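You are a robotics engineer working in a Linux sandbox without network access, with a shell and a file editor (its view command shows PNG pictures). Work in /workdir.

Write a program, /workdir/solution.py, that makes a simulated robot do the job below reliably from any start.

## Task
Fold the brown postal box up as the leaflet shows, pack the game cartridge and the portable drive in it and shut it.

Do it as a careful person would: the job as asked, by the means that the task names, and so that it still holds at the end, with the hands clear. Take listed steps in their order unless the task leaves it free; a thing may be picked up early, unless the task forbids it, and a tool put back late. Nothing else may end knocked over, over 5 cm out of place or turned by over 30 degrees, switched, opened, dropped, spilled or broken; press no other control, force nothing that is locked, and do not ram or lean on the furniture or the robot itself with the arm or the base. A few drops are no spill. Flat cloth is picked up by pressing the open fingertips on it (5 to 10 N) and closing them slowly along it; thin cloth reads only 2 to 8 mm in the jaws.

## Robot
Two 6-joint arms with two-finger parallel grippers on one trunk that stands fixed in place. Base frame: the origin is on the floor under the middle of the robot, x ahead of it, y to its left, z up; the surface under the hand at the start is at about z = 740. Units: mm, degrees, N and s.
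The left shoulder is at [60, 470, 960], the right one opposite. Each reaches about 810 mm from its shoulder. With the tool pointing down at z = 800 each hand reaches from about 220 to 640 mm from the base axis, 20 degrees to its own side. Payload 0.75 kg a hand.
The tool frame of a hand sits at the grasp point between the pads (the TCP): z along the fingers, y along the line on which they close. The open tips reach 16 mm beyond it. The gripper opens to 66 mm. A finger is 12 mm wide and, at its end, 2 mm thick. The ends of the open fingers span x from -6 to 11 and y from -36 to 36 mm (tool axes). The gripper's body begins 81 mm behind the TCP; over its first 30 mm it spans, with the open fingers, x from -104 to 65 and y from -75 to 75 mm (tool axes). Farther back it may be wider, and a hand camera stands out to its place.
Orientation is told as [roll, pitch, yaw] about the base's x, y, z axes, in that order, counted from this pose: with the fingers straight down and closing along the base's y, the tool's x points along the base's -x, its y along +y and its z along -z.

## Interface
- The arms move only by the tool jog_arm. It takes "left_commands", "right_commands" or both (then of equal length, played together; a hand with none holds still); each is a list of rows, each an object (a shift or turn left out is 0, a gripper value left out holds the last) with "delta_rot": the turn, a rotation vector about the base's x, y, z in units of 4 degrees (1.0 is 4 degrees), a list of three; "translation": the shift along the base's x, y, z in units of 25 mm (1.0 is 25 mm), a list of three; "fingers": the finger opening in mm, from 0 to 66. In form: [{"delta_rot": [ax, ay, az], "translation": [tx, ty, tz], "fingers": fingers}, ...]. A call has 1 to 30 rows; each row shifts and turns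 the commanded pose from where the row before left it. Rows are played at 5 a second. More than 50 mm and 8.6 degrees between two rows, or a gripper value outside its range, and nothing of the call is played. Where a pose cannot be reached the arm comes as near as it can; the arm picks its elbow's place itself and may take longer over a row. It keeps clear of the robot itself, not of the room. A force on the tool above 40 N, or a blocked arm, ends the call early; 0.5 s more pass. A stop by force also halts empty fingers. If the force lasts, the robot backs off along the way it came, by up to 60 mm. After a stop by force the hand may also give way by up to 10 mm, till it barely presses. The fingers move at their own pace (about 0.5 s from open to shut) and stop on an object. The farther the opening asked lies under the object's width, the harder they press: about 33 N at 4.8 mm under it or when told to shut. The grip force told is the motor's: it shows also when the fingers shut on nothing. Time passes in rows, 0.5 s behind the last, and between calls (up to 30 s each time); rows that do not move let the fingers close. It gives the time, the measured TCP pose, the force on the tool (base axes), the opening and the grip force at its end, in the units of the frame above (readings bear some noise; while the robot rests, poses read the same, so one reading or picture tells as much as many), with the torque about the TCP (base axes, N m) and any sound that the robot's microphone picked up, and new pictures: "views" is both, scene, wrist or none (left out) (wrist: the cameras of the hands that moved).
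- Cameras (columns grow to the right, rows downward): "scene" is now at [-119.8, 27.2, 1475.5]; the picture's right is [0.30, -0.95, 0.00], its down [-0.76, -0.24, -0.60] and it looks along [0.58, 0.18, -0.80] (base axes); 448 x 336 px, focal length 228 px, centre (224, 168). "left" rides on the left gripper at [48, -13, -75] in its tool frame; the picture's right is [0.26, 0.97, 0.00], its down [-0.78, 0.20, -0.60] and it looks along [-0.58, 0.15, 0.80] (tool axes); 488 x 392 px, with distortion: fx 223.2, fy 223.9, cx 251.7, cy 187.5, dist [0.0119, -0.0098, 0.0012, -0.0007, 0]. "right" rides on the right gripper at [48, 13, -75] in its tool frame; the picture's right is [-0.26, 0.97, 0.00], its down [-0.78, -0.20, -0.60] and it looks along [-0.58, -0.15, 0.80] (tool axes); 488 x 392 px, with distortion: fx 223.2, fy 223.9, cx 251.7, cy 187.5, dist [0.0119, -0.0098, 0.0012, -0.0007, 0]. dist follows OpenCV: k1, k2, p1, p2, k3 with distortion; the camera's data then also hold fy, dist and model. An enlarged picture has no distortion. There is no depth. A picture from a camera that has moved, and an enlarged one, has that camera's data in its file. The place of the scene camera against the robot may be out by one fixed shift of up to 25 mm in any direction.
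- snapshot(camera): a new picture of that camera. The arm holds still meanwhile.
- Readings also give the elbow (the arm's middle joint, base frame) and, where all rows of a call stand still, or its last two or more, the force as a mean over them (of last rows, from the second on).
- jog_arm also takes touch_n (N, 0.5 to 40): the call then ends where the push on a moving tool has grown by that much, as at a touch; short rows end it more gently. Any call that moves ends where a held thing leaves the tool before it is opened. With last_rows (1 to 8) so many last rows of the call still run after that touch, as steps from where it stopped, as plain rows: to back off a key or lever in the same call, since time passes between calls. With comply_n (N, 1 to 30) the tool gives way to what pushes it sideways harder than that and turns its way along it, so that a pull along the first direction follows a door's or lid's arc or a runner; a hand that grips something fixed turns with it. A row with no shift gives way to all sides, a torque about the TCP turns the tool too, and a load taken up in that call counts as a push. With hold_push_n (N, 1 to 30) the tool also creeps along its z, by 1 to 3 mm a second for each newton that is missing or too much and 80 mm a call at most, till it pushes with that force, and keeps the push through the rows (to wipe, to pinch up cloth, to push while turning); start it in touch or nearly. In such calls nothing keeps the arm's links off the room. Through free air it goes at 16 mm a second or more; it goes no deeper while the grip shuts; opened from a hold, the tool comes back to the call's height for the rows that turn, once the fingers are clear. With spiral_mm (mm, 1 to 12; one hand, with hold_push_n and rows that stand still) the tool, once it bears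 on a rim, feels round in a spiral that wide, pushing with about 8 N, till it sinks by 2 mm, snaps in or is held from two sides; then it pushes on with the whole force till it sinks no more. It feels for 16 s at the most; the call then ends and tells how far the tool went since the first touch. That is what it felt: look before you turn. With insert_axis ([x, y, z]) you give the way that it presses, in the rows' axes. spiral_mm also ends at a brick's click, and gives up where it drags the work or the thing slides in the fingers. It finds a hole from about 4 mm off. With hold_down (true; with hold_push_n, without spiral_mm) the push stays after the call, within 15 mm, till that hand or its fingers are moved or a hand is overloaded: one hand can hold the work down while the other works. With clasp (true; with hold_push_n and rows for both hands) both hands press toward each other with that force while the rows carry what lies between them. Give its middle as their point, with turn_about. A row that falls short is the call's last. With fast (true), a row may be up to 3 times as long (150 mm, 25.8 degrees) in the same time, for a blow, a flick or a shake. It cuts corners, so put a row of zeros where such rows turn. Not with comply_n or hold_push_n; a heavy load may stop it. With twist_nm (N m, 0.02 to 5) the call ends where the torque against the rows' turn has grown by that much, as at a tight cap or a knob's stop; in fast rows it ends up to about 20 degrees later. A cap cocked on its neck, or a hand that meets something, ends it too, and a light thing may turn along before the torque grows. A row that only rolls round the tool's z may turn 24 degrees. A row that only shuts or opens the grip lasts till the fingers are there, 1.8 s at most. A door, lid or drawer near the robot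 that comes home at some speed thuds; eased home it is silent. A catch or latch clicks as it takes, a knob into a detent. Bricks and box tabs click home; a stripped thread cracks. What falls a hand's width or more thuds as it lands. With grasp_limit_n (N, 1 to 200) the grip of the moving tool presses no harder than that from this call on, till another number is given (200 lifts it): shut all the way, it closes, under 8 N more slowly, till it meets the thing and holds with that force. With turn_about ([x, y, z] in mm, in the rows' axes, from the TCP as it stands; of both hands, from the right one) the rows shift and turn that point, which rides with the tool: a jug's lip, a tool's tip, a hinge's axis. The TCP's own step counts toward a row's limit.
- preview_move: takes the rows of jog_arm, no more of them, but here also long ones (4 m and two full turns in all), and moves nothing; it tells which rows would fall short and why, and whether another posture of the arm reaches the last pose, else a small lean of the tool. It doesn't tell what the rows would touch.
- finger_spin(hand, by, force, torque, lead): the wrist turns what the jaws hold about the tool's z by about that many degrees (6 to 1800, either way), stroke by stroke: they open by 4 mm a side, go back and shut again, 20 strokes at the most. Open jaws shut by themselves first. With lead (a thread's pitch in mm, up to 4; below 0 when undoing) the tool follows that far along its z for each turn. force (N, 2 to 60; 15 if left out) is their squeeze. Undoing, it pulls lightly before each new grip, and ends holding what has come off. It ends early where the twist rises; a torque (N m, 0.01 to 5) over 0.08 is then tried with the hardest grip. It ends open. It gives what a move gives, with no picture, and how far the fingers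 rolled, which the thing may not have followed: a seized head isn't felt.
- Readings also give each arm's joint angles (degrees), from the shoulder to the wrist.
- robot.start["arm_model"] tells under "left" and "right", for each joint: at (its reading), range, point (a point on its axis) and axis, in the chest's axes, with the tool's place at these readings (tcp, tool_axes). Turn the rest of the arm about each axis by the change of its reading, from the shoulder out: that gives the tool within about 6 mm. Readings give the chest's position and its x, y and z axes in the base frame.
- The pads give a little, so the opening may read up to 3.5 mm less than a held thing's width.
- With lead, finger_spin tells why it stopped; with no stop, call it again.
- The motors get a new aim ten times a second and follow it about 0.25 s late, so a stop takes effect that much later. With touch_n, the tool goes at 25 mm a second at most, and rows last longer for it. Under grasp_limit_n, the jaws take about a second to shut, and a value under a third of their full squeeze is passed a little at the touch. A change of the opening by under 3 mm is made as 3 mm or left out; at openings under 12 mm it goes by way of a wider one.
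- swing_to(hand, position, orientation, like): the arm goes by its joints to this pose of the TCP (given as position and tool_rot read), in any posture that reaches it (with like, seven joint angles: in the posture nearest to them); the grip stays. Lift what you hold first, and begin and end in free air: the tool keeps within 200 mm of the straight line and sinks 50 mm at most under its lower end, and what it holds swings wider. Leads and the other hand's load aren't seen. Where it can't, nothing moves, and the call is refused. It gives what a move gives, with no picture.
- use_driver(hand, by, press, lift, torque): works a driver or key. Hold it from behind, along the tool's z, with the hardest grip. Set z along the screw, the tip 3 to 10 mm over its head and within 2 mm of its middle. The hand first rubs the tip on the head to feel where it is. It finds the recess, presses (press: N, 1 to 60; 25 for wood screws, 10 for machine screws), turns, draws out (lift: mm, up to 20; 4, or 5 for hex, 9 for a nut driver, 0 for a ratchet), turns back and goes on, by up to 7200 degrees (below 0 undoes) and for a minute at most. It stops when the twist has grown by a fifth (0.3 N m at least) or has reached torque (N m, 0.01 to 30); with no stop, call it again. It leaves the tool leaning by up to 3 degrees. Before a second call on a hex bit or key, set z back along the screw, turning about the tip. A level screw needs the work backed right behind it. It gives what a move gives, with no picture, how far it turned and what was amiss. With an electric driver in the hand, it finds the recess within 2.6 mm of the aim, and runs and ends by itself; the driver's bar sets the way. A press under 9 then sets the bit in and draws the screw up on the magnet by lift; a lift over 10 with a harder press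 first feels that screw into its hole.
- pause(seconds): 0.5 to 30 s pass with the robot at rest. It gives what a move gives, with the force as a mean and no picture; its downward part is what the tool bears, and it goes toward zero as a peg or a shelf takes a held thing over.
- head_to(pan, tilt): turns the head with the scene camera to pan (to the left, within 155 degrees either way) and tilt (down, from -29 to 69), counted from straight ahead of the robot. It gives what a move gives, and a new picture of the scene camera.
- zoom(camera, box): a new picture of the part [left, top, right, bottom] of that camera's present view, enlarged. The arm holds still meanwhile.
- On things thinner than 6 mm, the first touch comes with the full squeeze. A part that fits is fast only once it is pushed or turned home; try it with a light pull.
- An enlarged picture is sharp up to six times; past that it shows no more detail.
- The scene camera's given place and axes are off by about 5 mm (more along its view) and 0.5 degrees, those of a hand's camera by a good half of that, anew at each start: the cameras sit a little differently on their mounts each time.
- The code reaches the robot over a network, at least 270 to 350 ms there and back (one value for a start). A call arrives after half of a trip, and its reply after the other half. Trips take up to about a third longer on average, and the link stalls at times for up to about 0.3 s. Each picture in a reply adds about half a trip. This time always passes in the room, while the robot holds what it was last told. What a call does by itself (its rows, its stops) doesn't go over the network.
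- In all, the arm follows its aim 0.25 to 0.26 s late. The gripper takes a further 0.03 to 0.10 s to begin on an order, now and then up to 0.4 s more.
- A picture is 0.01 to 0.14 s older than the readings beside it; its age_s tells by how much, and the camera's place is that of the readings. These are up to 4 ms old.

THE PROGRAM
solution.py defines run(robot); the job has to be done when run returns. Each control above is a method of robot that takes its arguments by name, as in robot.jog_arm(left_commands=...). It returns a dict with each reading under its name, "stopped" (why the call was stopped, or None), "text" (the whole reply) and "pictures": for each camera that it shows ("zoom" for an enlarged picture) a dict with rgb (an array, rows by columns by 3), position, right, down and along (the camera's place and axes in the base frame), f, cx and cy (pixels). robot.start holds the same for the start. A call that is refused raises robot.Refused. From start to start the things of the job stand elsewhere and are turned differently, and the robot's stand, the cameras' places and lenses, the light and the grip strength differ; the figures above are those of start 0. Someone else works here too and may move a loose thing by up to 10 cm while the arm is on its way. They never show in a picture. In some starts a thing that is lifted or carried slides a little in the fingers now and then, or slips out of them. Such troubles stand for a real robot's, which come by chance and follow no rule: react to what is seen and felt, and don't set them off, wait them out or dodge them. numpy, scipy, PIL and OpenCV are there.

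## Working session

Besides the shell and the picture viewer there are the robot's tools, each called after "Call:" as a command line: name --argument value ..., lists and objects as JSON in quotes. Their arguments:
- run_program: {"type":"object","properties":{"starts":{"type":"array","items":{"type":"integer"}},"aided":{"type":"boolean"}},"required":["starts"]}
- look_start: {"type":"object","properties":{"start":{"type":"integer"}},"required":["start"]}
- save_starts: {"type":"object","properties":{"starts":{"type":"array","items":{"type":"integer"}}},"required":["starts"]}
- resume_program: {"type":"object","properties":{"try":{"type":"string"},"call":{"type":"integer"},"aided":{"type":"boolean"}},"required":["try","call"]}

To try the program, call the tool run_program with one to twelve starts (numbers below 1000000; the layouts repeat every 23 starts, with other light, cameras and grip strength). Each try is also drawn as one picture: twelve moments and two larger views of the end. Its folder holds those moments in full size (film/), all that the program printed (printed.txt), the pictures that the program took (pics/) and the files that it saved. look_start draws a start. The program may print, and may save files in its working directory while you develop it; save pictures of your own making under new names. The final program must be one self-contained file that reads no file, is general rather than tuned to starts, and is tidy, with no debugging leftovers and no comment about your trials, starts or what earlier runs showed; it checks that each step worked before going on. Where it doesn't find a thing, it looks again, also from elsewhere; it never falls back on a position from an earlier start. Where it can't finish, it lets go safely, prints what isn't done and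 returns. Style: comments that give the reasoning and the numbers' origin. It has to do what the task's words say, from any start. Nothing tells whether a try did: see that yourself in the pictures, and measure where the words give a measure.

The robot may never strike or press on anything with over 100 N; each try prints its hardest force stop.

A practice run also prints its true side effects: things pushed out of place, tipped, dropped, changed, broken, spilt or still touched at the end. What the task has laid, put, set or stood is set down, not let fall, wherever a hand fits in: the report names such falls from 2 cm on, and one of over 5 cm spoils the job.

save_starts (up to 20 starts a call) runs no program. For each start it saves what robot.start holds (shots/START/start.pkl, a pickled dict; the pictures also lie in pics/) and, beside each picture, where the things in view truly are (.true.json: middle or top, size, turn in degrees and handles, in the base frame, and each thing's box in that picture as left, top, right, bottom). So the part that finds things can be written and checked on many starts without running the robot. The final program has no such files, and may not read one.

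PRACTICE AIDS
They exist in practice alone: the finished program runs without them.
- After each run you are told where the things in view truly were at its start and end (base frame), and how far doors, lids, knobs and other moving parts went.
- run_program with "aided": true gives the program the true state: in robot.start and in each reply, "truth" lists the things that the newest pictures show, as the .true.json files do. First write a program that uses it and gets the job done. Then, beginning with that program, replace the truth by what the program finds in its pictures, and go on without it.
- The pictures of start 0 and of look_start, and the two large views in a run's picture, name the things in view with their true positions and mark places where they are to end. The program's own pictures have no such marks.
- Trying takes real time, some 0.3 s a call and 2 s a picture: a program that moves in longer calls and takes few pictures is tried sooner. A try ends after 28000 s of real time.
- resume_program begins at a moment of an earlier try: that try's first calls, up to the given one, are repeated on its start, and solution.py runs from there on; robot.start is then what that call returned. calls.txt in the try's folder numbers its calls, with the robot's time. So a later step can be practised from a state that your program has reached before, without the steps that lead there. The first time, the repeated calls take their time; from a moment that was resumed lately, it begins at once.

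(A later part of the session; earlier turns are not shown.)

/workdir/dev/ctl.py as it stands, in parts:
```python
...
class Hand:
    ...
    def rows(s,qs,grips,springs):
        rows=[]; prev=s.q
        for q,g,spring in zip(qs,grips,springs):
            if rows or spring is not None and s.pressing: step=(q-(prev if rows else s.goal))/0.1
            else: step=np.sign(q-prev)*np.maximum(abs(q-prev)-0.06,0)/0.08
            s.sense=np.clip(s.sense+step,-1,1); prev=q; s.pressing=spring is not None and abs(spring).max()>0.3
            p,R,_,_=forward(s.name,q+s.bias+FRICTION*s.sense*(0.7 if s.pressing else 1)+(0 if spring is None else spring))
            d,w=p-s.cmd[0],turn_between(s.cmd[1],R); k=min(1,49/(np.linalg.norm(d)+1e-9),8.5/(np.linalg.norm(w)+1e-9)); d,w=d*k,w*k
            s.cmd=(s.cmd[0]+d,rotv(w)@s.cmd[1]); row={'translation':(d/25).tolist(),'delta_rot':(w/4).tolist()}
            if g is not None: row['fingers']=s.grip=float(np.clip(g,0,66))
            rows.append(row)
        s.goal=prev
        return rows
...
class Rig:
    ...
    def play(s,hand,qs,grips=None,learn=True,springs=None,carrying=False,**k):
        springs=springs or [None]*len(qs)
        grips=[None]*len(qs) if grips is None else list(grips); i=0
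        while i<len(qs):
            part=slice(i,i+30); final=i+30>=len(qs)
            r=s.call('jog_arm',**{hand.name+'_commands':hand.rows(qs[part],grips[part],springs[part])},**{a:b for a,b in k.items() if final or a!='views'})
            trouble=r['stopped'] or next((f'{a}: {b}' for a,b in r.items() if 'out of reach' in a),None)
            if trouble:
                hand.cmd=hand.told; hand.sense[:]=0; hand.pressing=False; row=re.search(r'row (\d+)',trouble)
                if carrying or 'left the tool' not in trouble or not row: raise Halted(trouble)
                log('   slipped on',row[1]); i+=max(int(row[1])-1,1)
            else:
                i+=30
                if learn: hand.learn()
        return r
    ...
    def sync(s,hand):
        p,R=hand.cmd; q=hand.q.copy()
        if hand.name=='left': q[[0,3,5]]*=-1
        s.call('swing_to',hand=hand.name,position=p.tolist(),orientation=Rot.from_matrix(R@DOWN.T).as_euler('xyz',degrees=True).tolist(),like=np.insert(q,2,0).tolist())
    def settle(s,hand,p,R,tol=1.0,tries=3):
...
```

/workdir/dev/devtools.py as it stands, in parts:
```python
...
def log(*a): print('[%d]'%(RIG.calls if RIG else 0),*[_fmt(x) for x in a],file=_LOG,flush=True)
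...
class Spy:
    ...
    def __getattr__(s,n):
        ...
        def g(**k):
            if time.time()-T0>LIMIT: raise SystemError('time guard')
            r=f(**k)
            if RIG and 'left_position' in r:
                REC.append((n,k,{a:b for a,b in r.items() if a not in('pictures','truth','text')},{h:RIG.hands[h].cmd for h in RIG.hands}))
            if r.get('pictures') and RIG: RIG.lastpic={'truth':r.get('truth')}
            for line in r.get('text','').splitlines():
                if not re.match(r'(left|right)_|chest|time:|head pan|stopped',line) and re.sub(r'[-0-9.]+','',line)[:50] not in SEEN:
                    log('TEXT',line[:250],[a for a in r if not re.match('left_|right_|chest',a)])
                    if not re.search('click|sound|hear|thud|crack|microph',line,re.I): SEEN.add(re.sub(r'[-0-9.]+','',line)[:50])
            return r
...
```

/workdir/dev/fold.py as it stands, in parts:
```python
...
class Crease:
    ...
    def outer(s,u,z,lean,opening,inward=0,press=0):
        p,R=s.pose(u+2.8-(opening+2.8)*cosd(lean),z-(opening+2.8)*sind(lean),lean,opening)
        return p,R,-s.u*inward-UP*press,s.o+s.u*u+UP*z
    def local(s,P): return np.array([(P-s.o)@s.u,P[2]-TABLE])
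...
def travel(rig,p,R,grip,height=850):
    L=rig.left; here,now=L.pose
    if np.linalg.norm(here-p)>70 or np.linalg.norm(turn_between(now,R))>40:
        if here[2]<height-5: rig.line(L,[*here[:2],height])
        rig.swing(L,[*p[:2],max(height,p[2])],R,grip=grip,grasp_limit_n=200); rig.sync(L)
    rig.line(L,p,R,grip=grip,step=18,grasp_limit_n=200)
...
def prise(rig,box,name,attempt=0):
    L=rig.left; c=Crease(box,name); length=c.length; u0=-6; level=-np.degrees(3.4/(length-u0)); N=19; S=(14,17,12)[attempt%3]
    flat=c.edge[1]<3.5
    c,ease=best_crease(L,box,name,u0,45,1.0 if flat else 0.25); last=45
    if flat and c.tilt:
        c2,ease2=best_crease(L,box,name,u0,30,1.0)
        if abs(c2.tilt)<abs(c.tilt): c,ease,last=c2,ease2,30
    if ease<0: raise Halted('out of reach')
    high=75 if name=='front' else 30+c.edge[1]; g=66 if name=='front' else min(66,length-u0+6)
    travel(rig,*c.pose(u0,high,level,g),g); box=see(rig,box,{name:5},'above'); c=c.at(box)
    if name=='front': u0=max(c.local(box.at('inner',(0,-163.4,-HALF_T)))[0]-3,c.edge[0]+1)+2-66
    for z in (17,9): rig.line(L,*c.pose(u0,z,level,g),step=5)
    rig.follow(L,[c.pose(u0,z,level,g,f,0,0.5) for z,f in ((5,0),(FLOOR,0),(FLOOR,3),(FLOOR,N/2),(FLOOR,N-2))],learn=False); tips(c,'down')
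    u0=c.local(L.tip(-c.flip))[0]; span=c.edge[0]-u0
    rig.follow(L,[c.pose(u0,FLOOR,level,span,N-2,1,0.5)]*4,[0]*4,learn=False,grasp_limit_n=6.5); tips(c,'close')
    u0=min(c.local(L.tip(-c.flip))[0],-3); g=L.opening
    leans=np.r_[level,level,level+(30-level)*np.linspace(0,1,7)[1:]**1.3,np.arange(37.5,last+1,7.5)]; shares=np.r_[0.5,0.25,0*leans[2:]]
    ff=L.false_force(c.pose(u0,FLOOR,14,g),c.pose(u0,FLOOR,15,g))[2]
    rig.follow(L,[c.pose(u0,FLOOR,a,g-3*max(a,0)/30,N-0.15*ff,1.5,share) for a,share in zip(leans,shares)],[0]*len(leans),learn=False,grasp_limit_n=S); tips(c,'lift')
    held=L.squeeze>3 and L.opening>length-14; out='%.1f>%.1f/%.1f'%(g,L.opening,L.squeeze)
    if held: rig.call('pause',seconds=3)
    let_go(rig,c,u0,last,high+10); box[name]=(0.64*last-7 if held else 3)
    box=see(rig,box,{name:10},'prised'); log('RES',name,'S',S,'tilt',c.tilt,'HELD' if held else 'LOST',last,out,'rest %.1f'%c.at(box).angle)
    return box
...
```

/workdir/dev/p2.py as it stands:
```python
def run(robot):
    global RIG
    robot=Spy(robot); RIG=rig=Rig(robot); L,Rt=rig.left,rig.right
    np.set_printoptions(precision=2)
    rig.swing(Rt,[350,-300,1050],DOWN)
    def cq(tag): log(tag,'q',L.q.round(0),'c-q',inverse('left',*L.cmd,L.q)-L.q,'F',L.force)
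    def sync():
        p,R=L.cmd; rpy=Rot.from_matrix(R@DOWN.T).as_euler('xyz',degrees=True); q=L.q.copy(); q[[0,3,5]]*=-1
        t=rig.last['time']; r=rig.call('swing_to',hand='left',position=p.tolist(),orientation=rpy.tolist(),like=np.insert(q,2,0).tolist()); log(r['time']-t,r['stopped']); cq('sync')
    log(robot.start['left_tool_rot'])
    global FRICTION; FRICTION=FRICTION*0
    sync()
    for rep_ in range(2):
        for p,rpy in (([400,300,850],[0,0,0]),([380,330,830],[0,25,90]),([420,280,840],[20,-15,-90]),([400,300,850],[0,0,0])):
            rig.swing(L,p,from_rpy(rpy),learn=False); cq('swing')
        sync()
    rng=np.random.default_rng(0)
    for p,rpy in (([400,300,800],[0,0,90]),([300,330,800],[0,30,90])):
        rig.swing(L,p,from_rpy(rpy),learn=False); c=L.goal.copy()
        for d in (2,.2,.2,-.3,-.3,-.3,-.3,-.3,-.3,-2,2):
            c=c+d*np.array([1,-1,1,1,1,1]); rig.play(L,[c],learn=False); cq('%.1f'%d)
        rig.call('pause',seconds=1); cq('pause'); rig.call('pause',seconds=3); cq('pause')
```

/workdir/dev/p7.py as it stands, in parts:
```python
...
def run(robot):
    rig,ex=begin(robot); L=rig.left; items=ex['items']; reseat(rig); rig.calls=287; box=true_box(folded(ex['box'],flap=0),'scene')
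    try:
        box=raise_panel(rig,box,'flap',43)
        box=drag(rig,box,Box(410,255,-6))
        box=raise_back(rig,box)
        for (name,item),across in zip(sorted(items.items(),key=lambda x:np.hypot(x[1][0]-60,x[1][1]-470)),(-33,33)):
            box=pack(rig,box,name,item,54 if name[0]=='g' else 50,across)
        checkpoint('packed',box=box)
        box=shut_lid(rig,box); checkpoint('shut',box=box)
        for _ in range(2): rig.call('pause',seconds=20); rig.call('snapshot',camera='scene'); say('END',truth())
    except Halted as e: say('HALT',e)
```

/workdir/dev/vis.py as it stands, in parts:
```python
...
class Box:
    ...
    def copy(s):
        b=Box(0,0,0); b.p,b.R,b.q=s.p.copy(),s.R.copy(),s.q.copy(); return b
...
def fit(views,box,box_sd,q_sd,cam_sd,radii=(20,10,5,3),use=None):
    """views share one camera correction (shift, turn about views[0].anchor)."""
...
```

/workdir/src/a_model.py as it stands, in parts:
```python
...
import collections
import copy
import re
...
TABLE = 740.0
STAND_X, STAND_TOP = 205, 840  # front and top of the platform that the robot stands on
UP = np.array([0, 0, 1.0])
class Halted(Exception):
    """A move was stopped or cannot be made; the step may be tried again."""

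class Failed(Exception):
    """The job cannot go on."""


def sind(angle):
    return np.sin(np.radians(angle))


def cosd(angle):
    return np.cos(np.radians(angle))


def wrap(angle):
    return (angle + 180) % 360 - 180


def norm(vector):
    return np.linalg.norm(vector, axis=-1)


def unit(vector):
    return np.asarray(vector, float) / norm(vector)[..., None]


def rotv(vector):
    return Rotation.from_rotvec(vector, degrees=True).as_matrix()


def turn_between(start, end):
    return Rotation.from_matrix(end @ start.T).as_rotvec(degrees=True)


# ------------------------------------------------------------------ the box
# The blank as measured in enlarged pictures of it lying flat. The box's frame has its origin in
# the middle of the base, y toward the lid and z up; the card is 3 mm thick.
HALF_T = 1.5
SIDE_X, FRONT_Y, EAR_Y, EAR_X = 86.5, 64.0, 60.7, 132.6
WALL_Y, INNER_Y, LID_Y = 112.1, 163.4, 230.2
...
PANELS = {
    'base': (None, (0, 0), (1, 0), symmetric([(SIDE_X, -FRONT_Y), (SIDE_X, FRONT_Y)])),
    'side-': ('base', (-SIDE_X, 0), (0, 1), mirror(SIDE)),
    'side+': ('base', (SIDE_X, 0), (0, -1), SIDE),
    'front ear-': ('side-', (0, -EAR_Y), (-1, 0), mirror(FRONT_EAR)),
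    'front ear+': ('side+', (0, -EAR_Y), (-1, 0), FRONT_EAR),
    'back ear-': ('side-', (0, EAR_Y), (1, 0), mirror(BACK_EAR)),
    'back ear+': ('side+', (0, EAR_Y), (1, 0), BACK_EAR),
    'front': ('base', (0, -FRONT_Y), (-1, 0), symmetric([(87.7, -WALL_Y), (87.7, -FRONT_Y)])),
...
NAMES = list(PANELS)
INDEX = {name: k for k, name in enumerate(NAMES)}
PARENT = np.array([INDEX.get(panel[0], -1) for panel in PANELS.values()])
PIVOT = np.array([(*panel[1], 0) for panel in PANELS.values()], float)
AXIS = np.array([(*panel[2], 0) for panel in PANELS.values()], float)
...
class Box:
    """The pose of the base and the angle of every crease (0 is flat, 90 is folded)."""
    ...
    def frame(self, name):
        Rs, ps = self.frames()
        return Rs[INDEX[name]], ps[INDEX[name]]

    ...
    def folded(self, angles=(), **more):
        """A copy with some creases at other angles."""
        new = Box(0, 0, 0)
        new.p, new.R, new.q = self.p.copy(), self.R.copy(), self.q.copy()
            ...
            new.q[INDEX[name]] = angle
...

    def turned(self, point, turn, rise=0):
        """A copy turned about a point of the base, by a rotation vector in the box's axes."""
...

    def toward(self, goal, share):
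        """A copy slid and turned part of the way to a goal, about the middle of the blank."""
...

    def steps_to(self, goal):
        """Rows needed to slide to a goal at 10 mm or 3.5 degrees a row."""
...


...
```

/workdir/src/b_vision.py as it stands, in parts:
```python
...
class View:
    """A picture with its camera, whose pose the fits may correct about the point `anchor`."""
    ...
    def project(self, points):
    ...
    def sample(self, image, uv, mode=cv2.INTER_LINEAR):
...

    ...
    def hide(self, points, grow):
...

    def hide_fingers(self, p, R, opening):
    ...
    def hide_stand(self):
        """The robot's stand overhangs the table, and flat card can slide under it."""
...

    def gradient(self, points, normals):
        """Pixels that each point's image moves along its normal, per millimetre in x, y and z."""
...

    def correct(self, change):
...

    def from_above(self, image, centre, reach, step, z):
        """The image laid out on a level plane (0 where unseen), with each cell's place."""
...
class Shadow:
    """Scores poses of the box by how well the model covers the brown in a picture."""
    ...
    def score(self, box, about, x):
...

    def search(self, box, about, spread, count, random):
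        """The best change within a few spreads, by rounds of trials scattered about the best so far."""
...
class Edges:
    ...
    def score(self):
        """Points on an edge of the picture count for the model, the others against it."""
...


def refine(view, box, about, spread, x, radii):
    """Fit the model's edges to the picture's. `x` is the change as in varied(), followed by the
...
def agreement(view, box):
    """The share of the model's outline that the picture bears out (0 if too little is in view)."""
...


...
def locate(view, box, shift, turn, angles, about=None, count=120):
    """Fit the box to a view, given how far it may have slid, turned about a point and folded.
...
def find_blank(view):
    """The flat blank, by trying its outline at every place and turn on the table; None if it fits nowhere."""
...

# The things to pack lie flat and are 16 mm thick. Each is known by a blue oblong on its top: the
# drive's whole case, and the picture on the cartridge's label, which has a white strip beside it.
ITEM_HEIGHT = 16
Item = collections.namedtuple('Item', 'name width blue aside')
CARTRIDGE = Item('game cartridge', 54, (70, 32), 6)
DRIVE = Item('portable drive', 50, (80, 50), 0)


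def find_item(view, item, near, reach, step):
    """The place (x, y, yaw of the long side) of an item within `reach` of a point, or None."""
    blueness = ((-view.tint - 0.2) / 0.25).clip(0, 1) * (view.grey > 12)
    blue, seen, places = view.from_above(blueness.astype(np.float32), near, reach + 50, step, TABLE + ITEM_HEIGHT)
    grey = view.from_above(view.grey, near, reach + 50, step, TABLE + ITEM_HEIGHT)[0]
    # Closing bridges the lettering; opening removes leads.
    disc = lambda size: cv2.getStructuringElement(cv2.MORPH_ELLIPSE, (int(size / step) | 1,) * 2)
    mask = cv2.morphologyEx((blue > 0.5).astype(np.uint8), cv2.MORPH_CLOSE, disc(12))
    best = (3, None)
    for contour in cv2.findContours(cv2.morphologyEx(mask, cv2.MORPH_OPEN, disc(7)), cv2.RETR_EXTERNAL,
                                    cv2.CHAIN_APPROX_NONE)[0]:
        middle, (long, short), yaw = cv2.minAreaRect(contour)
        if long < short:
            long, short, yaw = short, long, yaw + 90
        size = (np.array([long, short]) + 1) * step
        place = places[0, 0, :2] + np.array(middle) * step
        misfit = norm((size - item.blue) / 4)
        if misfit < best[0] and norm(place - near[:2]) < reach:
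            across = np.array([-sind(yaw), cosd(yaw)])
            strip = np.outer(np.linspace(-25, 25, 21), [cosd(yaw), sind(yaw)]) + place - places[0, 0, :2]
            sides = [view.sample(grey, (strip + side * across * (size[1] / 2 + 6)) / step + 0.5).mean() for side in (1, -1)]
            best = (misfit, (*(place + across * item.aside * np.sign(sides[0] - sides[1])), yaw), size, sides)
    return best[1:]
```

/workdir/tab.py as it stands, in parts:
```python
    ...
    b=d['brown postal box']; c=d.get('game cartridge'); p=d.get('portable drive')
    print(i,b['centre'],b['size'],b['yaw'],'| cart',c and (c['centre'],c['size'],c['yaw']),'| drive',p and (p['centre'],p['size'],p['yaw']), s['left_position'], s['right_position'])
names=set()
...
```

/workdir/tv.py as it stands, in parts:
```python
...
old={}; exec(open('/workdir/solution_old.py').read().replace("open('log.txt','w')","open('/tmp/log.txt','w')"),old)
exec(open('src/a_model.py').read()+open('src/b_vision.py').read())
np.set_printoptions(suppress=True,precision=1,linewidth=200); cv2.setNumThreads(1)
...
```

```bash
cd /workdir; python3 - <<'E'
s=open('src/b_vision.py').read()
i=s.index("# The things to pack lie flat")
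s=s[:i]+'''# The things to pack lie flat and are 16 mm thick. Each is known by a blue oblong on its top: the
# drive's whole case, and the picture on the cartridge's label, which lies off its middle and has a
# pale strip beside it.
ITEM_HEIGHT = 16
Item = collections.namedtuple('Item', 'name length width blue aside')
CARTRIDGE = Item('game cartridge', 86, 54, (67, 27), 7.5)
DRIVE = Item('portable drive', 80, 50, (81, 51), 0)


def find_item(view, item, near, reach, step, top=TABLE + ITEM_HEIGHT):
    """The place (x, y, yaw of the long side) of an item within `reach` of a point, or None."""
    blueness = ((-view.tint - 0.2) / 0.25).clip(0, 1) * (view.grey > 12)
    blue, _, places = view.from_above(blueness.astype(np.float32), near, reach + 50, step, top)
    # Closing bridges the lettering; opening removes leads.
    disc = lambda size: cv2.getStructuringElement(cv2.MORPH_ELLIPSE, (int(size / step) | 1,) * 2)
    mask = cv2.morphologyEx((blue > 0.5).astype(np.uint8), cv2.MORPH_CLOSE, disc(12))
    mask = cv2.morphologyEx(mask, cv2.MORPH_OPEN, disc(7))
    best = (4, None)
    for contour in cv2.findContours(mask, cv2.RETR_EXTERNAL, cv2.CHAIN_APPROX_NONE)[0]:
        middle, (long, short), yaw = cv2.minAreaRect(contour)
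        if long < short:
            long, short, yaw = short, long, yaw + 90
        size = (np.array([long, short]) + 1) * step
        place = places[0, 0] + np.r_[middle, 0] * step
        misfit = norm(np.log(size / item.blue) / 0.09)
        if misfit < best[0] and norm(place[:2] - near[:2]) < reach:
            along, across = rotv(UP * yaw).T[:2]
            line = place + np.outer(np.linspace(-25, 25, 21), along)
            warmth = [view.sample(view.tint, view.project(line + side * (size[1] / 2 + 6) * across)).mean()
                      for side in (1, -1)]
            place += across * item.aside * np.sign(warmth[0] - warmth[1])
            best = (misfit, np.array([place[0], place[1], yaw]))
    return best[1]


def find_mount(picture, opening):
    """The hand camera's place and axes in the tool frame, from where it shows the fingers' edges."""
    view = View(picture)
    along = unit([-0.5768, 0.1527, 0.8025])  # the mount as specified
    right = unit(np.array([0.2558, 0.9667, 0]) - along * (along[:2] @ [0.2558, 0.9667]))
    view.p, view.R = np.array([48.2, -12.77, -74.5]), np.c_[right, np.cross(along, right), along]
    view.anchor = view.p
    # Three edges of a finger, measured in pictures: from, to, the part that is used, and points on it.
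    edges = [((8, -0.12, 16), (-1.53, -0.12, 16), (0.2, 0.8, 7)),
             ((-1.53, -0.12, 16), (-23.89, 5.73, -50), (0.04, 0.85, 24)),
             ((8, 2.7, 16), (16.17, 15.51, -20), (0.04, 0.8, 20))]
    rows = []
    for side in (-1, 1):
        at = lambda point: (np.array(point) + [0, opening / 2, 0]) * [1, side, 1]
        for a, b, part in edges:
            rows += [(at(a) + t * (at(b) - at(a)), unit(at(b) - at(a)), at((2, 8, -5))) for t in np.linspace(*part)]
    points, tangents, inside = np.swapaxes(rows, 0, 1)
    spread, x = np.array([2.5, 2.5, 2.5, 0.3, 0.3, 0.3]), np.zeros(6)
    for radius in (22, 14, 8, 4, 2.5, 2):
        uv = view.project(points)
        normals = unit((view.project(points + tangents) - uv)[:, ::-1] * [1, -1])
        normals *= np.sign(((uv - view.project(inside)) * normals).sum(1))[:, None]
        s = np.arange(-radius - 3, radius + 3.1, 0.5)
        profile = view.sample(view.grey, uv[:, None] + s[:, None] * normals[:, None])
        rise = gaussian_filter1d(profile, 1.6, axis=1, order=1) * (abs(s) <= radius + 0.5)
        k = rise.argmax(1).clip(1, len(s) - 2)
        a, b, c = (rise[np.arange(len(k)), k + step] for step in (-1, 0, 1))
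        offset = s[k] + 0.25 * (a - c) / np.minimum(a - 2 * b + c, -1e-6)
        for _ in range(5):
            miss = offset - ((view.project(points) - uv) * normals).sum(1)
            g = view.gradient(points, normals)
            J = -np.c_[g, np.radians(np.cross(points - view.p, g))]
            weight = 4 * ((b > 3) & (abs(offset) < radius)) / (1 + (miss / max(0.5, radius / 4)) ** 2)
            step = np.linalg.solve(J.T @ (J * weight[:, None]) + np.diag(spread ** -2.0),
                                   J.T @ (weight * miss) - x / spread ** 2)
            x += step
            view.correct(step)
    return view.p, view.R


'''
open('src/b_vision.py','w').write(s)
E
cat > src/c_arm.py <<'E'
# ------------------------------------------------------------------ the left arm
# Links and joint ranges as in robot.start['arm_model'], less its third joint, which never moves:
# each joint's axis, and the link that follows it.
SHOULDER = np.array([60, 470, 960.0])
LINKS = [(2, (0, 0, 0)), (1, (60, 0, 300)), (1, (200, 0, 0)), (0, (100, 0, 0)), (1, (104.7, 0, 0)), (0, (95, 0, 0))]
UPPER_ARM, FOREARM, HAND = np.hypot(60, 300), 300.0, 199.7
JOINT_SIGNS = np.array([-1, 1, 1, -1, 1, -1])
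JOINT_MIN, JOINT_MAX = np.array([-175, -104, 2, -175, -105, -175]), np.array([175, 70, 178, 175, 126, 175])
FLANGE = np.array([[0, 0, 1], [0, 1, 0], [-1, 0, 0.0]])
DOWN = np.diag([-1.0, 1, -1])
# The joints' give, measured against their readings: how far each stops short of its aim (degrees),
# and its stiffness (N m a degree).
FRICTION = np.array([0.25, 0.55, 0.42, 0.1, 0.1, 0.15])
STIFFNESS = np.array([0.9, 4.6, 4.2, 0.18, 0.65, 0.18])
TIP = np.array([3.2, 0, 16])  # between the ends of the fingers, in the tool frame
TIP_HALF_WIDTH, TIP_THICKNESS = 4.75, 2.8
BODY = np.array([(x, y, z) for x in (-104, 65) for y in (-75, 75) for z in (-81, -111)], float)
BODY_MAX_Y = 615  # keeps the gripper's body 3 cm from the wall on the left
FULL_GRIP = 200

# A place and axes for the tool, with the force that it is to exert there and the point where that acts.
Pose = collections.namedtuple('Pose', 'p R force at', defaults=(None, None))


def about_axis(axis, angle):
    R, i, j = np.eye(3), (axis + 1) % 3, (axis + 2) % 3
    R[i, i], R[i, j], R[j, i], R[j, j] = cosd(angle), -sind(angle), sind(angle), cosd(angle)
    return R


def forward(q):
    """The tool's pose at these joint angles, and each joint's axis and pivot."""
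    p, R, axes, pivots = SHOULDER, np.eye(3), [], []
    for (axis, link), angle in zip(LINKS, q - [0, 0, 90, 0, 0, 0]):
        axes.append(R[:, axis])
        pivots.append(p)
        R = R @ about_axis(axis, angle)
        p = p + R @ link
    return Pose(p, R @ FLANGE), np.array(axes), np.array(pivots)


def jacobian(q):
    """The tool's shift and turn for a degree at each joint."""
    pose, axes, pivots = forward(q)
    return np.r_[np.radians(np.cross(axes, pose.p - pivots)).T, axes.T]


def inverse(p, R, near):
    """Joint angles for a pose, with the elbow up and the wrist in the posture nearer to `near`."""
    wrist = p - HAND * R[:, 2] - SHOULDER
    reach = min(norm(wrist), UPPER_ARM + FOREARM - 0.01)
    lift = np.arctan2(wrist[2], norm(wrist[:2])) + np.arccos(
        (UPPER_ARM ** 2 + reach ** 2 - FOREARM ** 2) / (2 * UPPER_ARM * reach))
    bend = np.arccos((reach ** 2 - UPPER_ARM ** 2 - FOREARM ** 2) / (2 * UPPER_ARM * FOREARM))
    crank = np.arctan2(300, 60)
    waist, shoulder, elbow = np.degrees([np.arctan2(wrist[1], wrist[0]), crank - lift, bend + np.pi / 2 - crank])
    M = (about_axis(2, waist) @ about_axis(1, shoulder + elbow - 90)).T @ R @ FLANGE.T
    q = np.r_[waist, shoulder, elbow, np.degrees(
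        [np.arctan2(M[1, 0], -M[2, 0]), np.arccos(M[0, 0].clip(-1, 1)), np.arctan2(M[0, 1], M[0, 2])])]
    return min(wrap(q), other_wrist(q), key=lambda option: abs(option - near) @ [1, 1, 1, 3, 1, 1])


def other_wrist(q):
    return wrap(q * [1, 1, 1, 1, -1, 1] + [0, 0, 0, 180, 0, 180])


def tool_axes(pointing, closing):
    z = unit(pointing)
    y = unit(closing - z * (z @ closing))
    return np.c_[np.cross(y, z), y, z]


def tips_at(point, R, aside=0):
    """The pose that has the fingers' ends at a point (with `aside`: that far along the tool's y)."""
    return Pose(point - R @ (TIP + [0, aside, 0]), R)


def pushing(pose, force, at):
    return pose._replace(force=force, at=at)


def shifted(pose, by):
    return Pose(pose.p + by, pose.R)


def apart(a, b):
    """The distance and the turn between two poses."""
    return np.array([norm(b.p - a.p), norm(turn_between(a.R, b.R))])


class Arm:
    """Moves the left hand in true coordinates, making up for its joints' offsets, friction and give."""

    def __init__(self, robot):
        self.robot, self.clicks, self.mount = robot, 0, None
        # From readings to truth: joint offsets and a shift, and what the latest looks added to them.
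        self.offset, self.shift, self.local = np.zeros(6), np.zeros(3), np.zeros(6)
        self.read(robot.start)
        self.bias = np.array([0, -0.8, -0.3, 0, 0, 0])  # the sag, which is learnt further on the way
        self.forget_motion()

    def forget_motion(self):
        self.command, self.goal, self.sense, self.pressing = self.told, self.q, np.zeros(6), False

    def read(self, reply):
        R = Rotation.from_euler('xyz', reply['left_tool_rot'], degrees=True).as_matrix() @ DOWN
        self.told = Pose(np.array(reply['left_position'], float), R)
        self.q = np.delete(reply['left_joint angles'], 2) * JOINT_SIGNS
        q = inverse(self.told.p, R, self.q)
        if abs(q - self.q).max() < 0.6:  # both readings are rounded, so their mean is finer
            self.q = (self.q + q) / 2
        self.opening, self.squeeze = reply['left_gripper_width'], reply['left_gripper_force']

    def call(self, control, **arguments):
        try:
            reply = getattr(self.robot, control)(**arguments)
        except self.robot.Refused as refusal:
            raise Halted(str(refusal))
        self.clicks += str(reply.get('heard')).count('click')
        if 'left_position' in reply:
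            self.read(reply)
        return reply

    def pause(self, seconds):
        self.call('pause', seconds=seconds)

    def pose_at(self, q):
        pose = forward(q + self.offset)[0]
        return Pose(pose.p + self.shift + self.local[:3], rotv(self.local[3:]) @ pose.R)

    @property
    def pose(self):
        return self.pose_at(self.q)

    def tip(self, side=0):
        pose = self.pose
        return pose.p + pose.R @ (TIP + [0, side * self.opening / 2, 0])

    def joints_for(self, pose, near):
        p, R = pose.p - self.shift - self.local[:3], rotv(-self.local[3:]) @ pose.R
        return inverse(p, R, near + self.offset) - self.offset

    def plan(self, poses):
        """Joint angles along poses, with the wrist bent downward; None if one is out of reach."""
        way = [np.array([0, 20, 100, 0, 60, 0.0])]
        for pose in poses:
            q = self.joints_for(pose, way[-1])
            way.append(q if q[4] >= 0 else other_wrist(q))
            if norm(self.pose_at(way[-1]).p - pose.p) > 0.5:
                return None
        return np.array(way[1:])

    def ease(self, poses):
        """The least margin along poses to joint ends, a straight wrist or elbow, and the room."""
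        way = self.plan(poses)
        if way is None or abs(np.diff(way[:, [3, 5]], axis=0)).max(initial=0) > 150:
            return -99
        x, y, z = np.concatenate([BODY @ pose.R.T + pose.p for pose in poses]).T
        room = min((z - TABLE).min(), np.maximum(x - STAND_X, z - STAND_TOP - 15).min(), (BODY_MAX_Y - y).min())
        return min((way - JOINT_MIN).min(), (JOINT_MAX - way).min(), way[:, 4].min() - 15, way[:, 2].min() - 20, room)

    def easiest(self, options, poses_of):
        """The option whose poses leave the arm the most room."""
        eases = [self.ease(poses_of(option)) for option in options]
        if max(eases) < 0:
            raise Halted('out of reach')
        return options[np.argmax(eases)]

    def friction_force(self, a, b):
        """The force that the joints' friction adds to a push while the tool goes from a to b."""
        way = [self.joints_for(pose, self.q) for pose in (a, b)]
        J = jacobian(way[0]) * np.repeat([np.degrees(1e-3), 1], 3)[:, None]
        return -np.linalg.solve(J.T, FRICTION * STIFFNESS * np.sign(way[1] - way[0]))[:3]

    def spring(self, q, pose):
        """How far each joint has to be aimed beyond its angle for the tool to exert the pose's force."""
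        J = jacobian(q + self.offset)
        moment = np.cross(pose.at - self.pose_at(q).p, pose.force)
        return (np.degrees(J[:3].T @ pose.force) + J[3:].T @ moment) / 1000 / STIFFNESS

    def rows(self, way):
        """Rows for (joints, spring, opening) steps, aiming past the sag and the friction."""
        rows, last = [], self.q
        for q, spring, opening in way:
            if rows or (spring is not None and self.pressing):
                turning = (q - (last if rows else self.goal)) / 0.1
            else:
                turning = np.sign(q - last) * np.maximum(abs(q - last) - 0.06, 0) / 0.08
            self.sense, last = (self.sense + turning).clip(-1, 1), q
            self.pressing = spring is not None and abs(spring).max() > 0.3
            lead = FRICTION * self.sense * (0.7 if self.pressing else 1) + (0 if spring is None else spring)
            aim = forward(q + self.bias + lead)[0]
            share = 1 / max(1, *(apart(self.command, aim) / [49, 8.5]))  # the most that a row may hold
            shift, turn = share * (aim.p - self.command.p), share * turn_between(self.command.R, aim.R)
            self.command = Pose(self.command.p + shift, rotv(turn) @ self.command.R)
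            rows.append({'translation': (shift / 25).tolist(), 'delta_rot': (turn / 4).tolist()})
            if opening is not None:
                rows[-1]['fingers'] = float(np.clip(opening, 0, 66))
        self.goal = last
        return rows

    def play(self, way, free=True, limit=None):
        """Play steps. Free moves teach the sag; `limit` sets the grip force from now on."""
        while way:
            extra = {} if limit is None else {'grasp_limit_n': limit}
            reply = self.call('jog_arm', left_commands=self.rows(way[:30]), **extra)
            trouble = reply['stopped'] or next((key for key in reply if 'out of reach' in key), None)
            if trouble:
                self.forget_motion()
                row = re.search(r'row (\d+)', trouble)
                if 'left the tool' not in trouble or not row:
                    raise Halted(trouble)
                # Card that slides off a fingertip ends the call, too; the next check tells if it matters.
                way = way[max(int(row[1]) - 1, 1):]
            else:
                way = way[30:]
                if free:
                    self.bias = (self.bias + 0.5 * (self.goal - self.q).clip(-1, 1)).clip(-2.5, 2.5)

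    def follow(self, poses, opening=None, free=False, limit=None):
        """Go through poses, one a row, with one finger opening for all or one for each."""
        way, q = [], self.q
        for pose, gap in zip(poses, [opening] * len(poses) if np.ndim(opening) == 0 else opening):
            q = self.joints_for(pose, q)
            way.append((q, None if pose.force is None else self.spring(q, pose), gap))
        self.play(way, free, limit)

    def line(self, end, step, opening=None, limit=None):
        start = self.pose
        count = int(max(apart(start, end) / [step, 6])) + 1
        poses = [Pose(start.p + t * (end.p - start.p), rotv(t * turn_between(start.R, end.R)) @ start.R)
                 for t in np.arange(1, count + 1) / count]
        self.follow(poses, opening, True, limit)

    def swing(self, end, opening=None, limit=None):
        """Go to a pose by the joints, so that the wrist turns the way round that its range allows."""
        goal = self.plan([end])
        if goal is None:
            raise Halted('out of reach')
        for count in range(1, 120):
            way = np.linspace(self.q, goal[0], count + 1)
            poses = [forward(q)[0] for q in way]
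            if all((apart(a, b) < [36, 7.2]).all() for a, b in zip(poses, poses[1:])):
                break
        self.play([(q, None, opening) for q in way[1:]], True, limit)

    def travel(self, end, opening, height=850):
        """Take the empty hand to a pose, over the box if it is far."""
        here = self.pose
        if (apart(here, end) > [70, 40]).any():
            if here.p[2] < height - 5:
                self.line(shifted(here, UP * (height - here.p[2])), 25)
            self.swing(shifted(end, UP * max(height - end.p[2], 0)), opening, FULL_GRIP)
            self.anchor_command()
        self.line(end, 18, opening, FULL_GRIP)

    def anchor_command(self):
        """Rows are relative, so the robot is told now and then where they are thought to have led."""
        angles = Rotation.from_matrix(self.command.R @ DOWN).as_euler('xyz', degrees=True)
        with contextlib.suppress(Halted):
            self.call('swing_to', hand='left', position=self.command.p.tolist(), orientation=angles.tolist(),
                      like=np.insert(self.q * JOINT_SIGNS, 2, 0).tolist())

    def view(self):
        picture = self.call('snapshot', camera='left')['pictures']['left']
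        self.mount = self.mount or find_mount(picture, self.opening)
        view, pose = View(picture), self.pose
        view.p, view.R, view.anchor = pose.p + pose.R @ self.mount[0], pose.R @ self.mount[1], pose.p
        view.hide_fingers(pose.p, pose.R, self.opening)
        view.hide_stand()
        return view

    def fit_offsets(self, sightings):
        """Joint offsets and shift from (joint readings, tool pose as seen, its doubt) sightings."""
        x, spread = np.r_[self.offset, self.shift], np.repeat([1, 2.5, 15], 3)
        for _ in range(3):
            H, pull = np.diag(spread ** -2.0), -x / spread ** 2
            for q, seen, doubt in sightings:
                pose = forward(q + x[:6])[0]
                J = np.c_[jacobian(q + x[:6]), np.eye(6)[:, :3]] / doubt[:, None]
                H += J.T @ J
                pull += J.T @ (np.r_[seen.p - pose.p - x[6:], turn_between(pose.R, seen.R)] / doubt)
            x = x + np.linalg.solve(H, pull)
        self.offset, self.shift = x[:6], x[6:]


E
sed -i 's/^import copy$/import contextlib\nimport copy/' src/a_model.py; head -20 src/a_model.py
```

```text
"""Fold the postal box as its leaflet shows, pack the cartridge and the drive, and shut it.

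The left hand does all the work, since the blank lies beyond the right arm's reach. The box is
kept as a model of hinged panels that is fitted to a hand-camera picture before and after every
step. Card springs back by about half, so each crease is folded well past where it is to stay.
Units are mm, degrees and N, in the base frame unless a comment says otherwise.
"""
import collections
import contextlib
import copy
import re

import cv2
import numpy as np
from scipy.ndimage import gaussian_filter1d
from scipy.spatial.transform import Rotation

TABLE = 740.0
STAND_X, STAND_TOP = 205, 840  # front and top of the platform that the robot stands on
UP = np.array([0, 0, 1.0])
```

```bash
cd /workdir; cat > src/d_poses.py <<'E'
# ------------------------------------------------------------------ where the hand goes
FLOOR = 2.5  # the height of a fingertip that is pressed on the flat card
# crease: where along it the hand works, a point of the panel's free edge, the room inside the crease
FOLDS = {'side-': (0, (-134.6, 0), 30), 'side+': (0, (134.6, 0), 30), 'front': (0, (0, -WALL_Y), 0),
         'wing-': (185, (-121.7, 185), 26), 'wing+': (185, (121.7, 185), 26), 'flap': (0, (0, 269.4), 32)}


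class Crease:
    """Hand poses across a crease that lies on the table: u runs outward over its panel and z up.
    The fingers close along u; `flip` says which is the inner one, `tilt` leans the hand along the crease."""

    def __init__(self, box, name, flip=1, tilt=0):
        self.name, self.flip, self.tilt = name, flip, tilt
        place, edge, self.room = FOLDS[name]
        k = INDEX[name]
        R, p = box.frame(NAMES[PARENT[k]])
        self.along = unit(R @ AXIS[k] * [1, 1, 0])
        self.out = np.cross(UP, self.along)
        self.origin = np.r_[(R @ (PIVOT[k] + abs(AXIS[k]) * place) + p)[:2], TABLE]
        self.edge = self.local(box.at(name, (*edge, -HALF_T)))
        self.length = norm(self.local(box.at(name, (*edge, 0))) - [0, HALF_T])

    def of(self, box):
        return Crease(box, self.name, self.flip, self.tilt)

    def at(self, u, z):
        return self.origin + self.out * u + UP * z

    def local(self, point):
        return np.array([(point - self.origin) @ self.out, point[2] - TABLE])

    def pose(self, u, z, lean, opening, press=None, inward=0, share=0):
        """The inner fingertip at (u, z) and the outer one raised by `lean`. It presses down and
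        inward; `share` is the outer finger's part in that."""
        closing = self.out * cosd(lean) + UP * sind(lean)
        R = tool_axes(rotv(closing * self.tilt) @ (self.out * sind(lean) - UP * cosd(lean)), closing * self.flip)
        foot = self.at(u - TIP_THICKNESS, z)
        corner = R[:, 0] * TIP_HALF_WIDTH * np.sign(R[2, 0]) * (self.tilt != 0)
        pose = tips_at(foot + corner, R, -self.flip * (opening / 2 + TIP_THICKNESS))
        if press is None:
            return pose
        return pushing(pose, -UP * press - self.out * inward, foot + closing * opening * share)


def overlook(point, z):
    """A pose within easy reach from which the hand camera, which looks outward, sees round a point."""
    out = np.r_[point[:2] - SHOULDER[:2], 0]
    p = SHOULDER + unit(out) * np.clip(norm(out) - 70, 290, 520)
    return Pose(np.array([max(p[0], 310), min(p[1], 480), z]), tool_axes(-UP, np.cross(UP, out)))


def press_pose(point, heading, tilt=0):
    """Both fingertips side by side at a point, the hand leaning by `tilt` so as to point along `heading`."""
    ahead, aside = rotv(UP * heading).T[:2]
    R = tool_axes(ahead * sind(tilt) - UP * cosd(tilt), aside)
    return tips_at(point + R[:, 0] * TIP_HALF_WIDTH * np.sign(R[2, 0]) * (tilt != 0), R)


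def side_pose(box, name, flip, z):
    """The fingers astride the middle of a raised side, which leans out a little."""
    crease = Crease(box, name)
    return tips_at(crease.at(3, z), tool_axes(-UP, crease.out * flip))


def ear_signs(name):
    return 1 if name.endswith('+') else -1, 1 if name.startswith('back') else -1


def ear_pose(box, name, angle, flip, depth=11, radius=34):
    """The fingers astride an ear at some angle, `depth` under its upper edge and `radius` from its crease."""
    box, (sx, sy) = box.folded({name: angle}), ear_signs(name)
    R = box.frame(name)[0]
    point = box.at(name, (sx * (EAR_X - depth), sy * (EAR_Y + radius), 0))
    return tips_at(point, tool_axes(-sx * R[:, 0], flip * R[:, 2]))


def rim_pose(box, flip, short=2):
    """The fingers astride the inner wall from its free edge, ending `short` of the front wall's crease."""
    R = box.frame('top')[0]
    return tips_at(box.at('top', (0, -WALL_Y - short, 0)), tool_axes(R[:, 1], flip * R[:, 2]))


def front_pose(box, flip, z):
    """The fingers astride the finished double wall."""
    return tips_at(box.at('base', (0, -60.5, z)), tool_axes(-box.R[:, 2], flip * box.R[:, 1]))


def item_pose(place, turn, z):
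    """The fingers across an item's short side."""
    return press_pose(np.r_[place[:2], z], place[2] + turn)


def lid_pose(box, flip, reach, lean=None, opening=None, press=0, by_flap=False):
    """A fingertip on the outside of the lid and one on the flap, each `reach` from their crease, and
    the opening. With another lean or opening only the one on the lid (or the flap) is in its place."""
    rear = box.at('lid', (0, LID_Y - reach, -HALF_T))
    front = box.at('flap', (0, LID_Y + reach, -HALF_T))
    chord, ahead = front - rear, -box.R[:, 1]
    lean = np.degrees(np.arctan2(chord[2], chord @ ahead)) if lean is None else lean
    opening = norm(chord) if opening is None else opening
    R = tool_axes(ahead * sind(lean) - UP * cosd(lean), flip * (ahead * cosd(lean) + UP * sind(lean)))
    pose = tips_at(front, R, flip * opening / 2) if by_flap else tips_at(rear, R, -flip * opening / 2)
    return pushing(pose, -UP * press, rear + chord / 2), opening


def lid_at(box, total, flap):
    """The box with back wall and lid turned by `total` together (180 is shut). Near the end the
    back wall is held 2 degrees short of upright, which draws the flap clear of the front wall."""
    back = np.interp(total, [150, 158, 166, 176], [90, 88, 88, 90])
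    return box.folded(back=back, lid=total - back, flap=flap)


def between(knots, count):
    """Rows of (back, lid, ...) spaced evenly in back + lid."""
    knots = np.array(knots, float)
    total = knots[:, 0] + knots[:, 1]
    return np.array([np.interp(np.linspace(total[0], total[-1], count), total, column) for column in knots.T]).T


E
cat > src/e_job.py <<'E'
# ------------------------------------------------------------------ the job
PARK, RIGHT_PARK = Pose(np.array([380, 470, 1060.0]), DOWN), np.array([350, -300, 1050])
MIDDLE = (0, 50, 0)  # of the blank, in the box's frame
# Places for the box at which the arm has room for each step, found by searching its joint ranges.
FOR_FIRST_SIDE, FOR_SECOND_SIDE, FOR_EARS = Box(362, 322, -76), Box(354, 370, -108), Box(420, 315, -29)
FOR_ROLL, OFF_THE_WALL, FOR_WINGS = Box(410, 338, 0), Box(400, 320, -40), Box(360, 340, -100)
FOR_FLAP, FOR_LID, FOR_ITEMS = Box(400, 265, -10), Box(410, 255, -6), np.array([390, 110])
EARS = ('front ear-', 'back ear-', 'back ear+', 'front ear+')
GOOD_FIT = 0.6  # true fits agree with over 0.6 of the outline, false ones with about half at most
CARRY_HEIGHT = TABLE + 70  # of the fingertips: 2 cm over the walls
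LID_REACH = (30, 25.5)


class Job:
    def __init__(self, robot):
        self.arm, self.box, self.head = Arm(robot), None, None
        self.held, self.packed, self.confirmed = None, [], False

    # ---- looking
    def scene(self):
        """An enlarged view of the work area from the head, with the hand out of the way."""
        self.arm.travel(PARK, None)
        area = np.array([(x, y, TABLE) for x in (190, 700) for y in (-140, 660)])
        corners = View(self.head).project(area).clip(0, np.shape(self.head['rgb'])[1::-1]).astype(int)
        reply = self.arm.call('zoom', camera='scene', box=np.r_[corners.min(0), corners.max(0)].tolist())
        view = View(reply['pictures']['zoom'])
        view.hide_stand()
        return view

    def glance(self, shift, turn, angles, about=None, count=120):
        """Fit the box to a new hand-camera picture, and keep the fit if the picture bears it out."""
        arm = self.arm
        arm.local *= 0.6  # what earlier looks found holds less and less as the posture changes
        view = arm.view()
        if self.held:
            view.hide(np.mgrid[-55:56:110, -29:30:58, 0:17:16].reshape(3, -1).T @ arm.pose.R.T + arm.pose.p, 3)
        box, change, _ = locate(view, self.box, shift, turn, angles, about, count)
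        # Right after a search the box is known to be there, so a poor close view of it will do.
        good = agreement(view, box) > GOOD_FIT or self.confirmed and norm(box.p - self.box.p) < 5
        self.confirmed = False
        if good:
            self.box = box
            arm.local += change
        return good

    def look(self, expected, shift=2, turn=0.7, angles=(), about=None):
        """Find the box, given what is expected and how far it may have slid, turned and folded."""
        self.box = expected
        if not self.glance(shift, turn, dict(angles), about):
            self.search(dict(angles))

    def search(self, angles):
        """Look for the box from higher up, then from the head, allowing for more and more."""
        for attempt in range(3):
            loose = {name: max(5 * (1 + attempt), angles.get(name, 0) * (1 + attempt)) for name in angles}
            if attempt:
                view, fits = self.scene(), []
                for turn in (0, 50, -50, 100, -100):
                    box = locate(view, self.box.turned(MIDDLE, UP * turn), 45, 18, loose, MIDDLE, 300)[0]
                    fits.append((Shadow(view).score(box, box.p, np.zeros((1, 3 + len(NAMES))))[0], box))
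                self.box = max(fits, key=lambda fit: fit[0])[1].folded(dict(zip(NAMES, self.box.q)))
            self.arm.travel(overlook(self.box.at('base', MIDDLE), 930 + 20 * attempt), None, 900)
            if self.glance(35, 12, loose, MIDDLE, 400):
                self.confirmed = True
                return
        raise Failed('the box is not as expected')

    def approach(self, pose_of, opening, angles=(), height=850):
        """Go to a pose that depends on the box, and make sure that the box is still there."""
        self.arm.travel(pose_of(self.box), opening, height)
        self.look(self.box, angles=angles)
        if (apart(self.arm.pose, pose_of(self.box)) > [22, 25]).any():
            raise Moved('the box is elsewhere')

    # ---- trying again
    def back_off(self):
        """Let go and lift the hand."""
        arm = self.arm
        for rise, opening in ((4, min(arm.opening + 20, 66)), (max(870 - arm.pose.p[2], 20), None)):
            with contextlib.suppress(Halted):
                arm.line(shifted(arm.pose, UP * rise), 12, opening, FULL_GRIP)
        arm.anchor_command()

    def achieve(self, what, done, action, tries, creases=(), must=True):
        """Repeat an action until the pictures show it done; `creases` are those that it moves."""
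        attempt = moves = 0
        while not done():
            if attempt == tries or moves == 4:
                if must:
                    raise Failed('could not ' + what)
                return
            try:
                action(attempt)
            except Moved:
                moves += 1
                continue
            except Halted as trouble:
                print(f'Could not {what}: {str(trouble)[:120]}')
                self.back_off()
                self.search({name: 20 for name in creases})
            attempt += 1

    def pinch(self, pose, thickness, limit=FULL_GRIP):
        self.arm.follow([pose] * 4, 0, True, limit)
        if not thickness / 4 < self.arm.opening < thickness + 4:
            raise Halted(f'the fingers closed to {self.arm.opening} mm')

    def flex(self, out, seconds, back):
        """Bend a crease, hold it while the card takes a set, and come back even after a stop."""
        try:
            self.arm.follow(out)
        except Halted as trouble:
            print('Bending ended early:', str(trouble)[:120])
            back = back[np.argmin([apart(self.arm.pose, pose).sum() for pose in back]):]
        self.arm.pause(seconds)
        self.arm.follow(back)

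    def feel_height(self, point, expected):
        """Correct the hand's height by a fingertip that presses lightly on something known."""
        self.arm.local[2] -= 0.8 * np.clip(point[2] - expected, -4, 5)

    # ---- getting ready
    def get_ready(self):
        arm = self.arm
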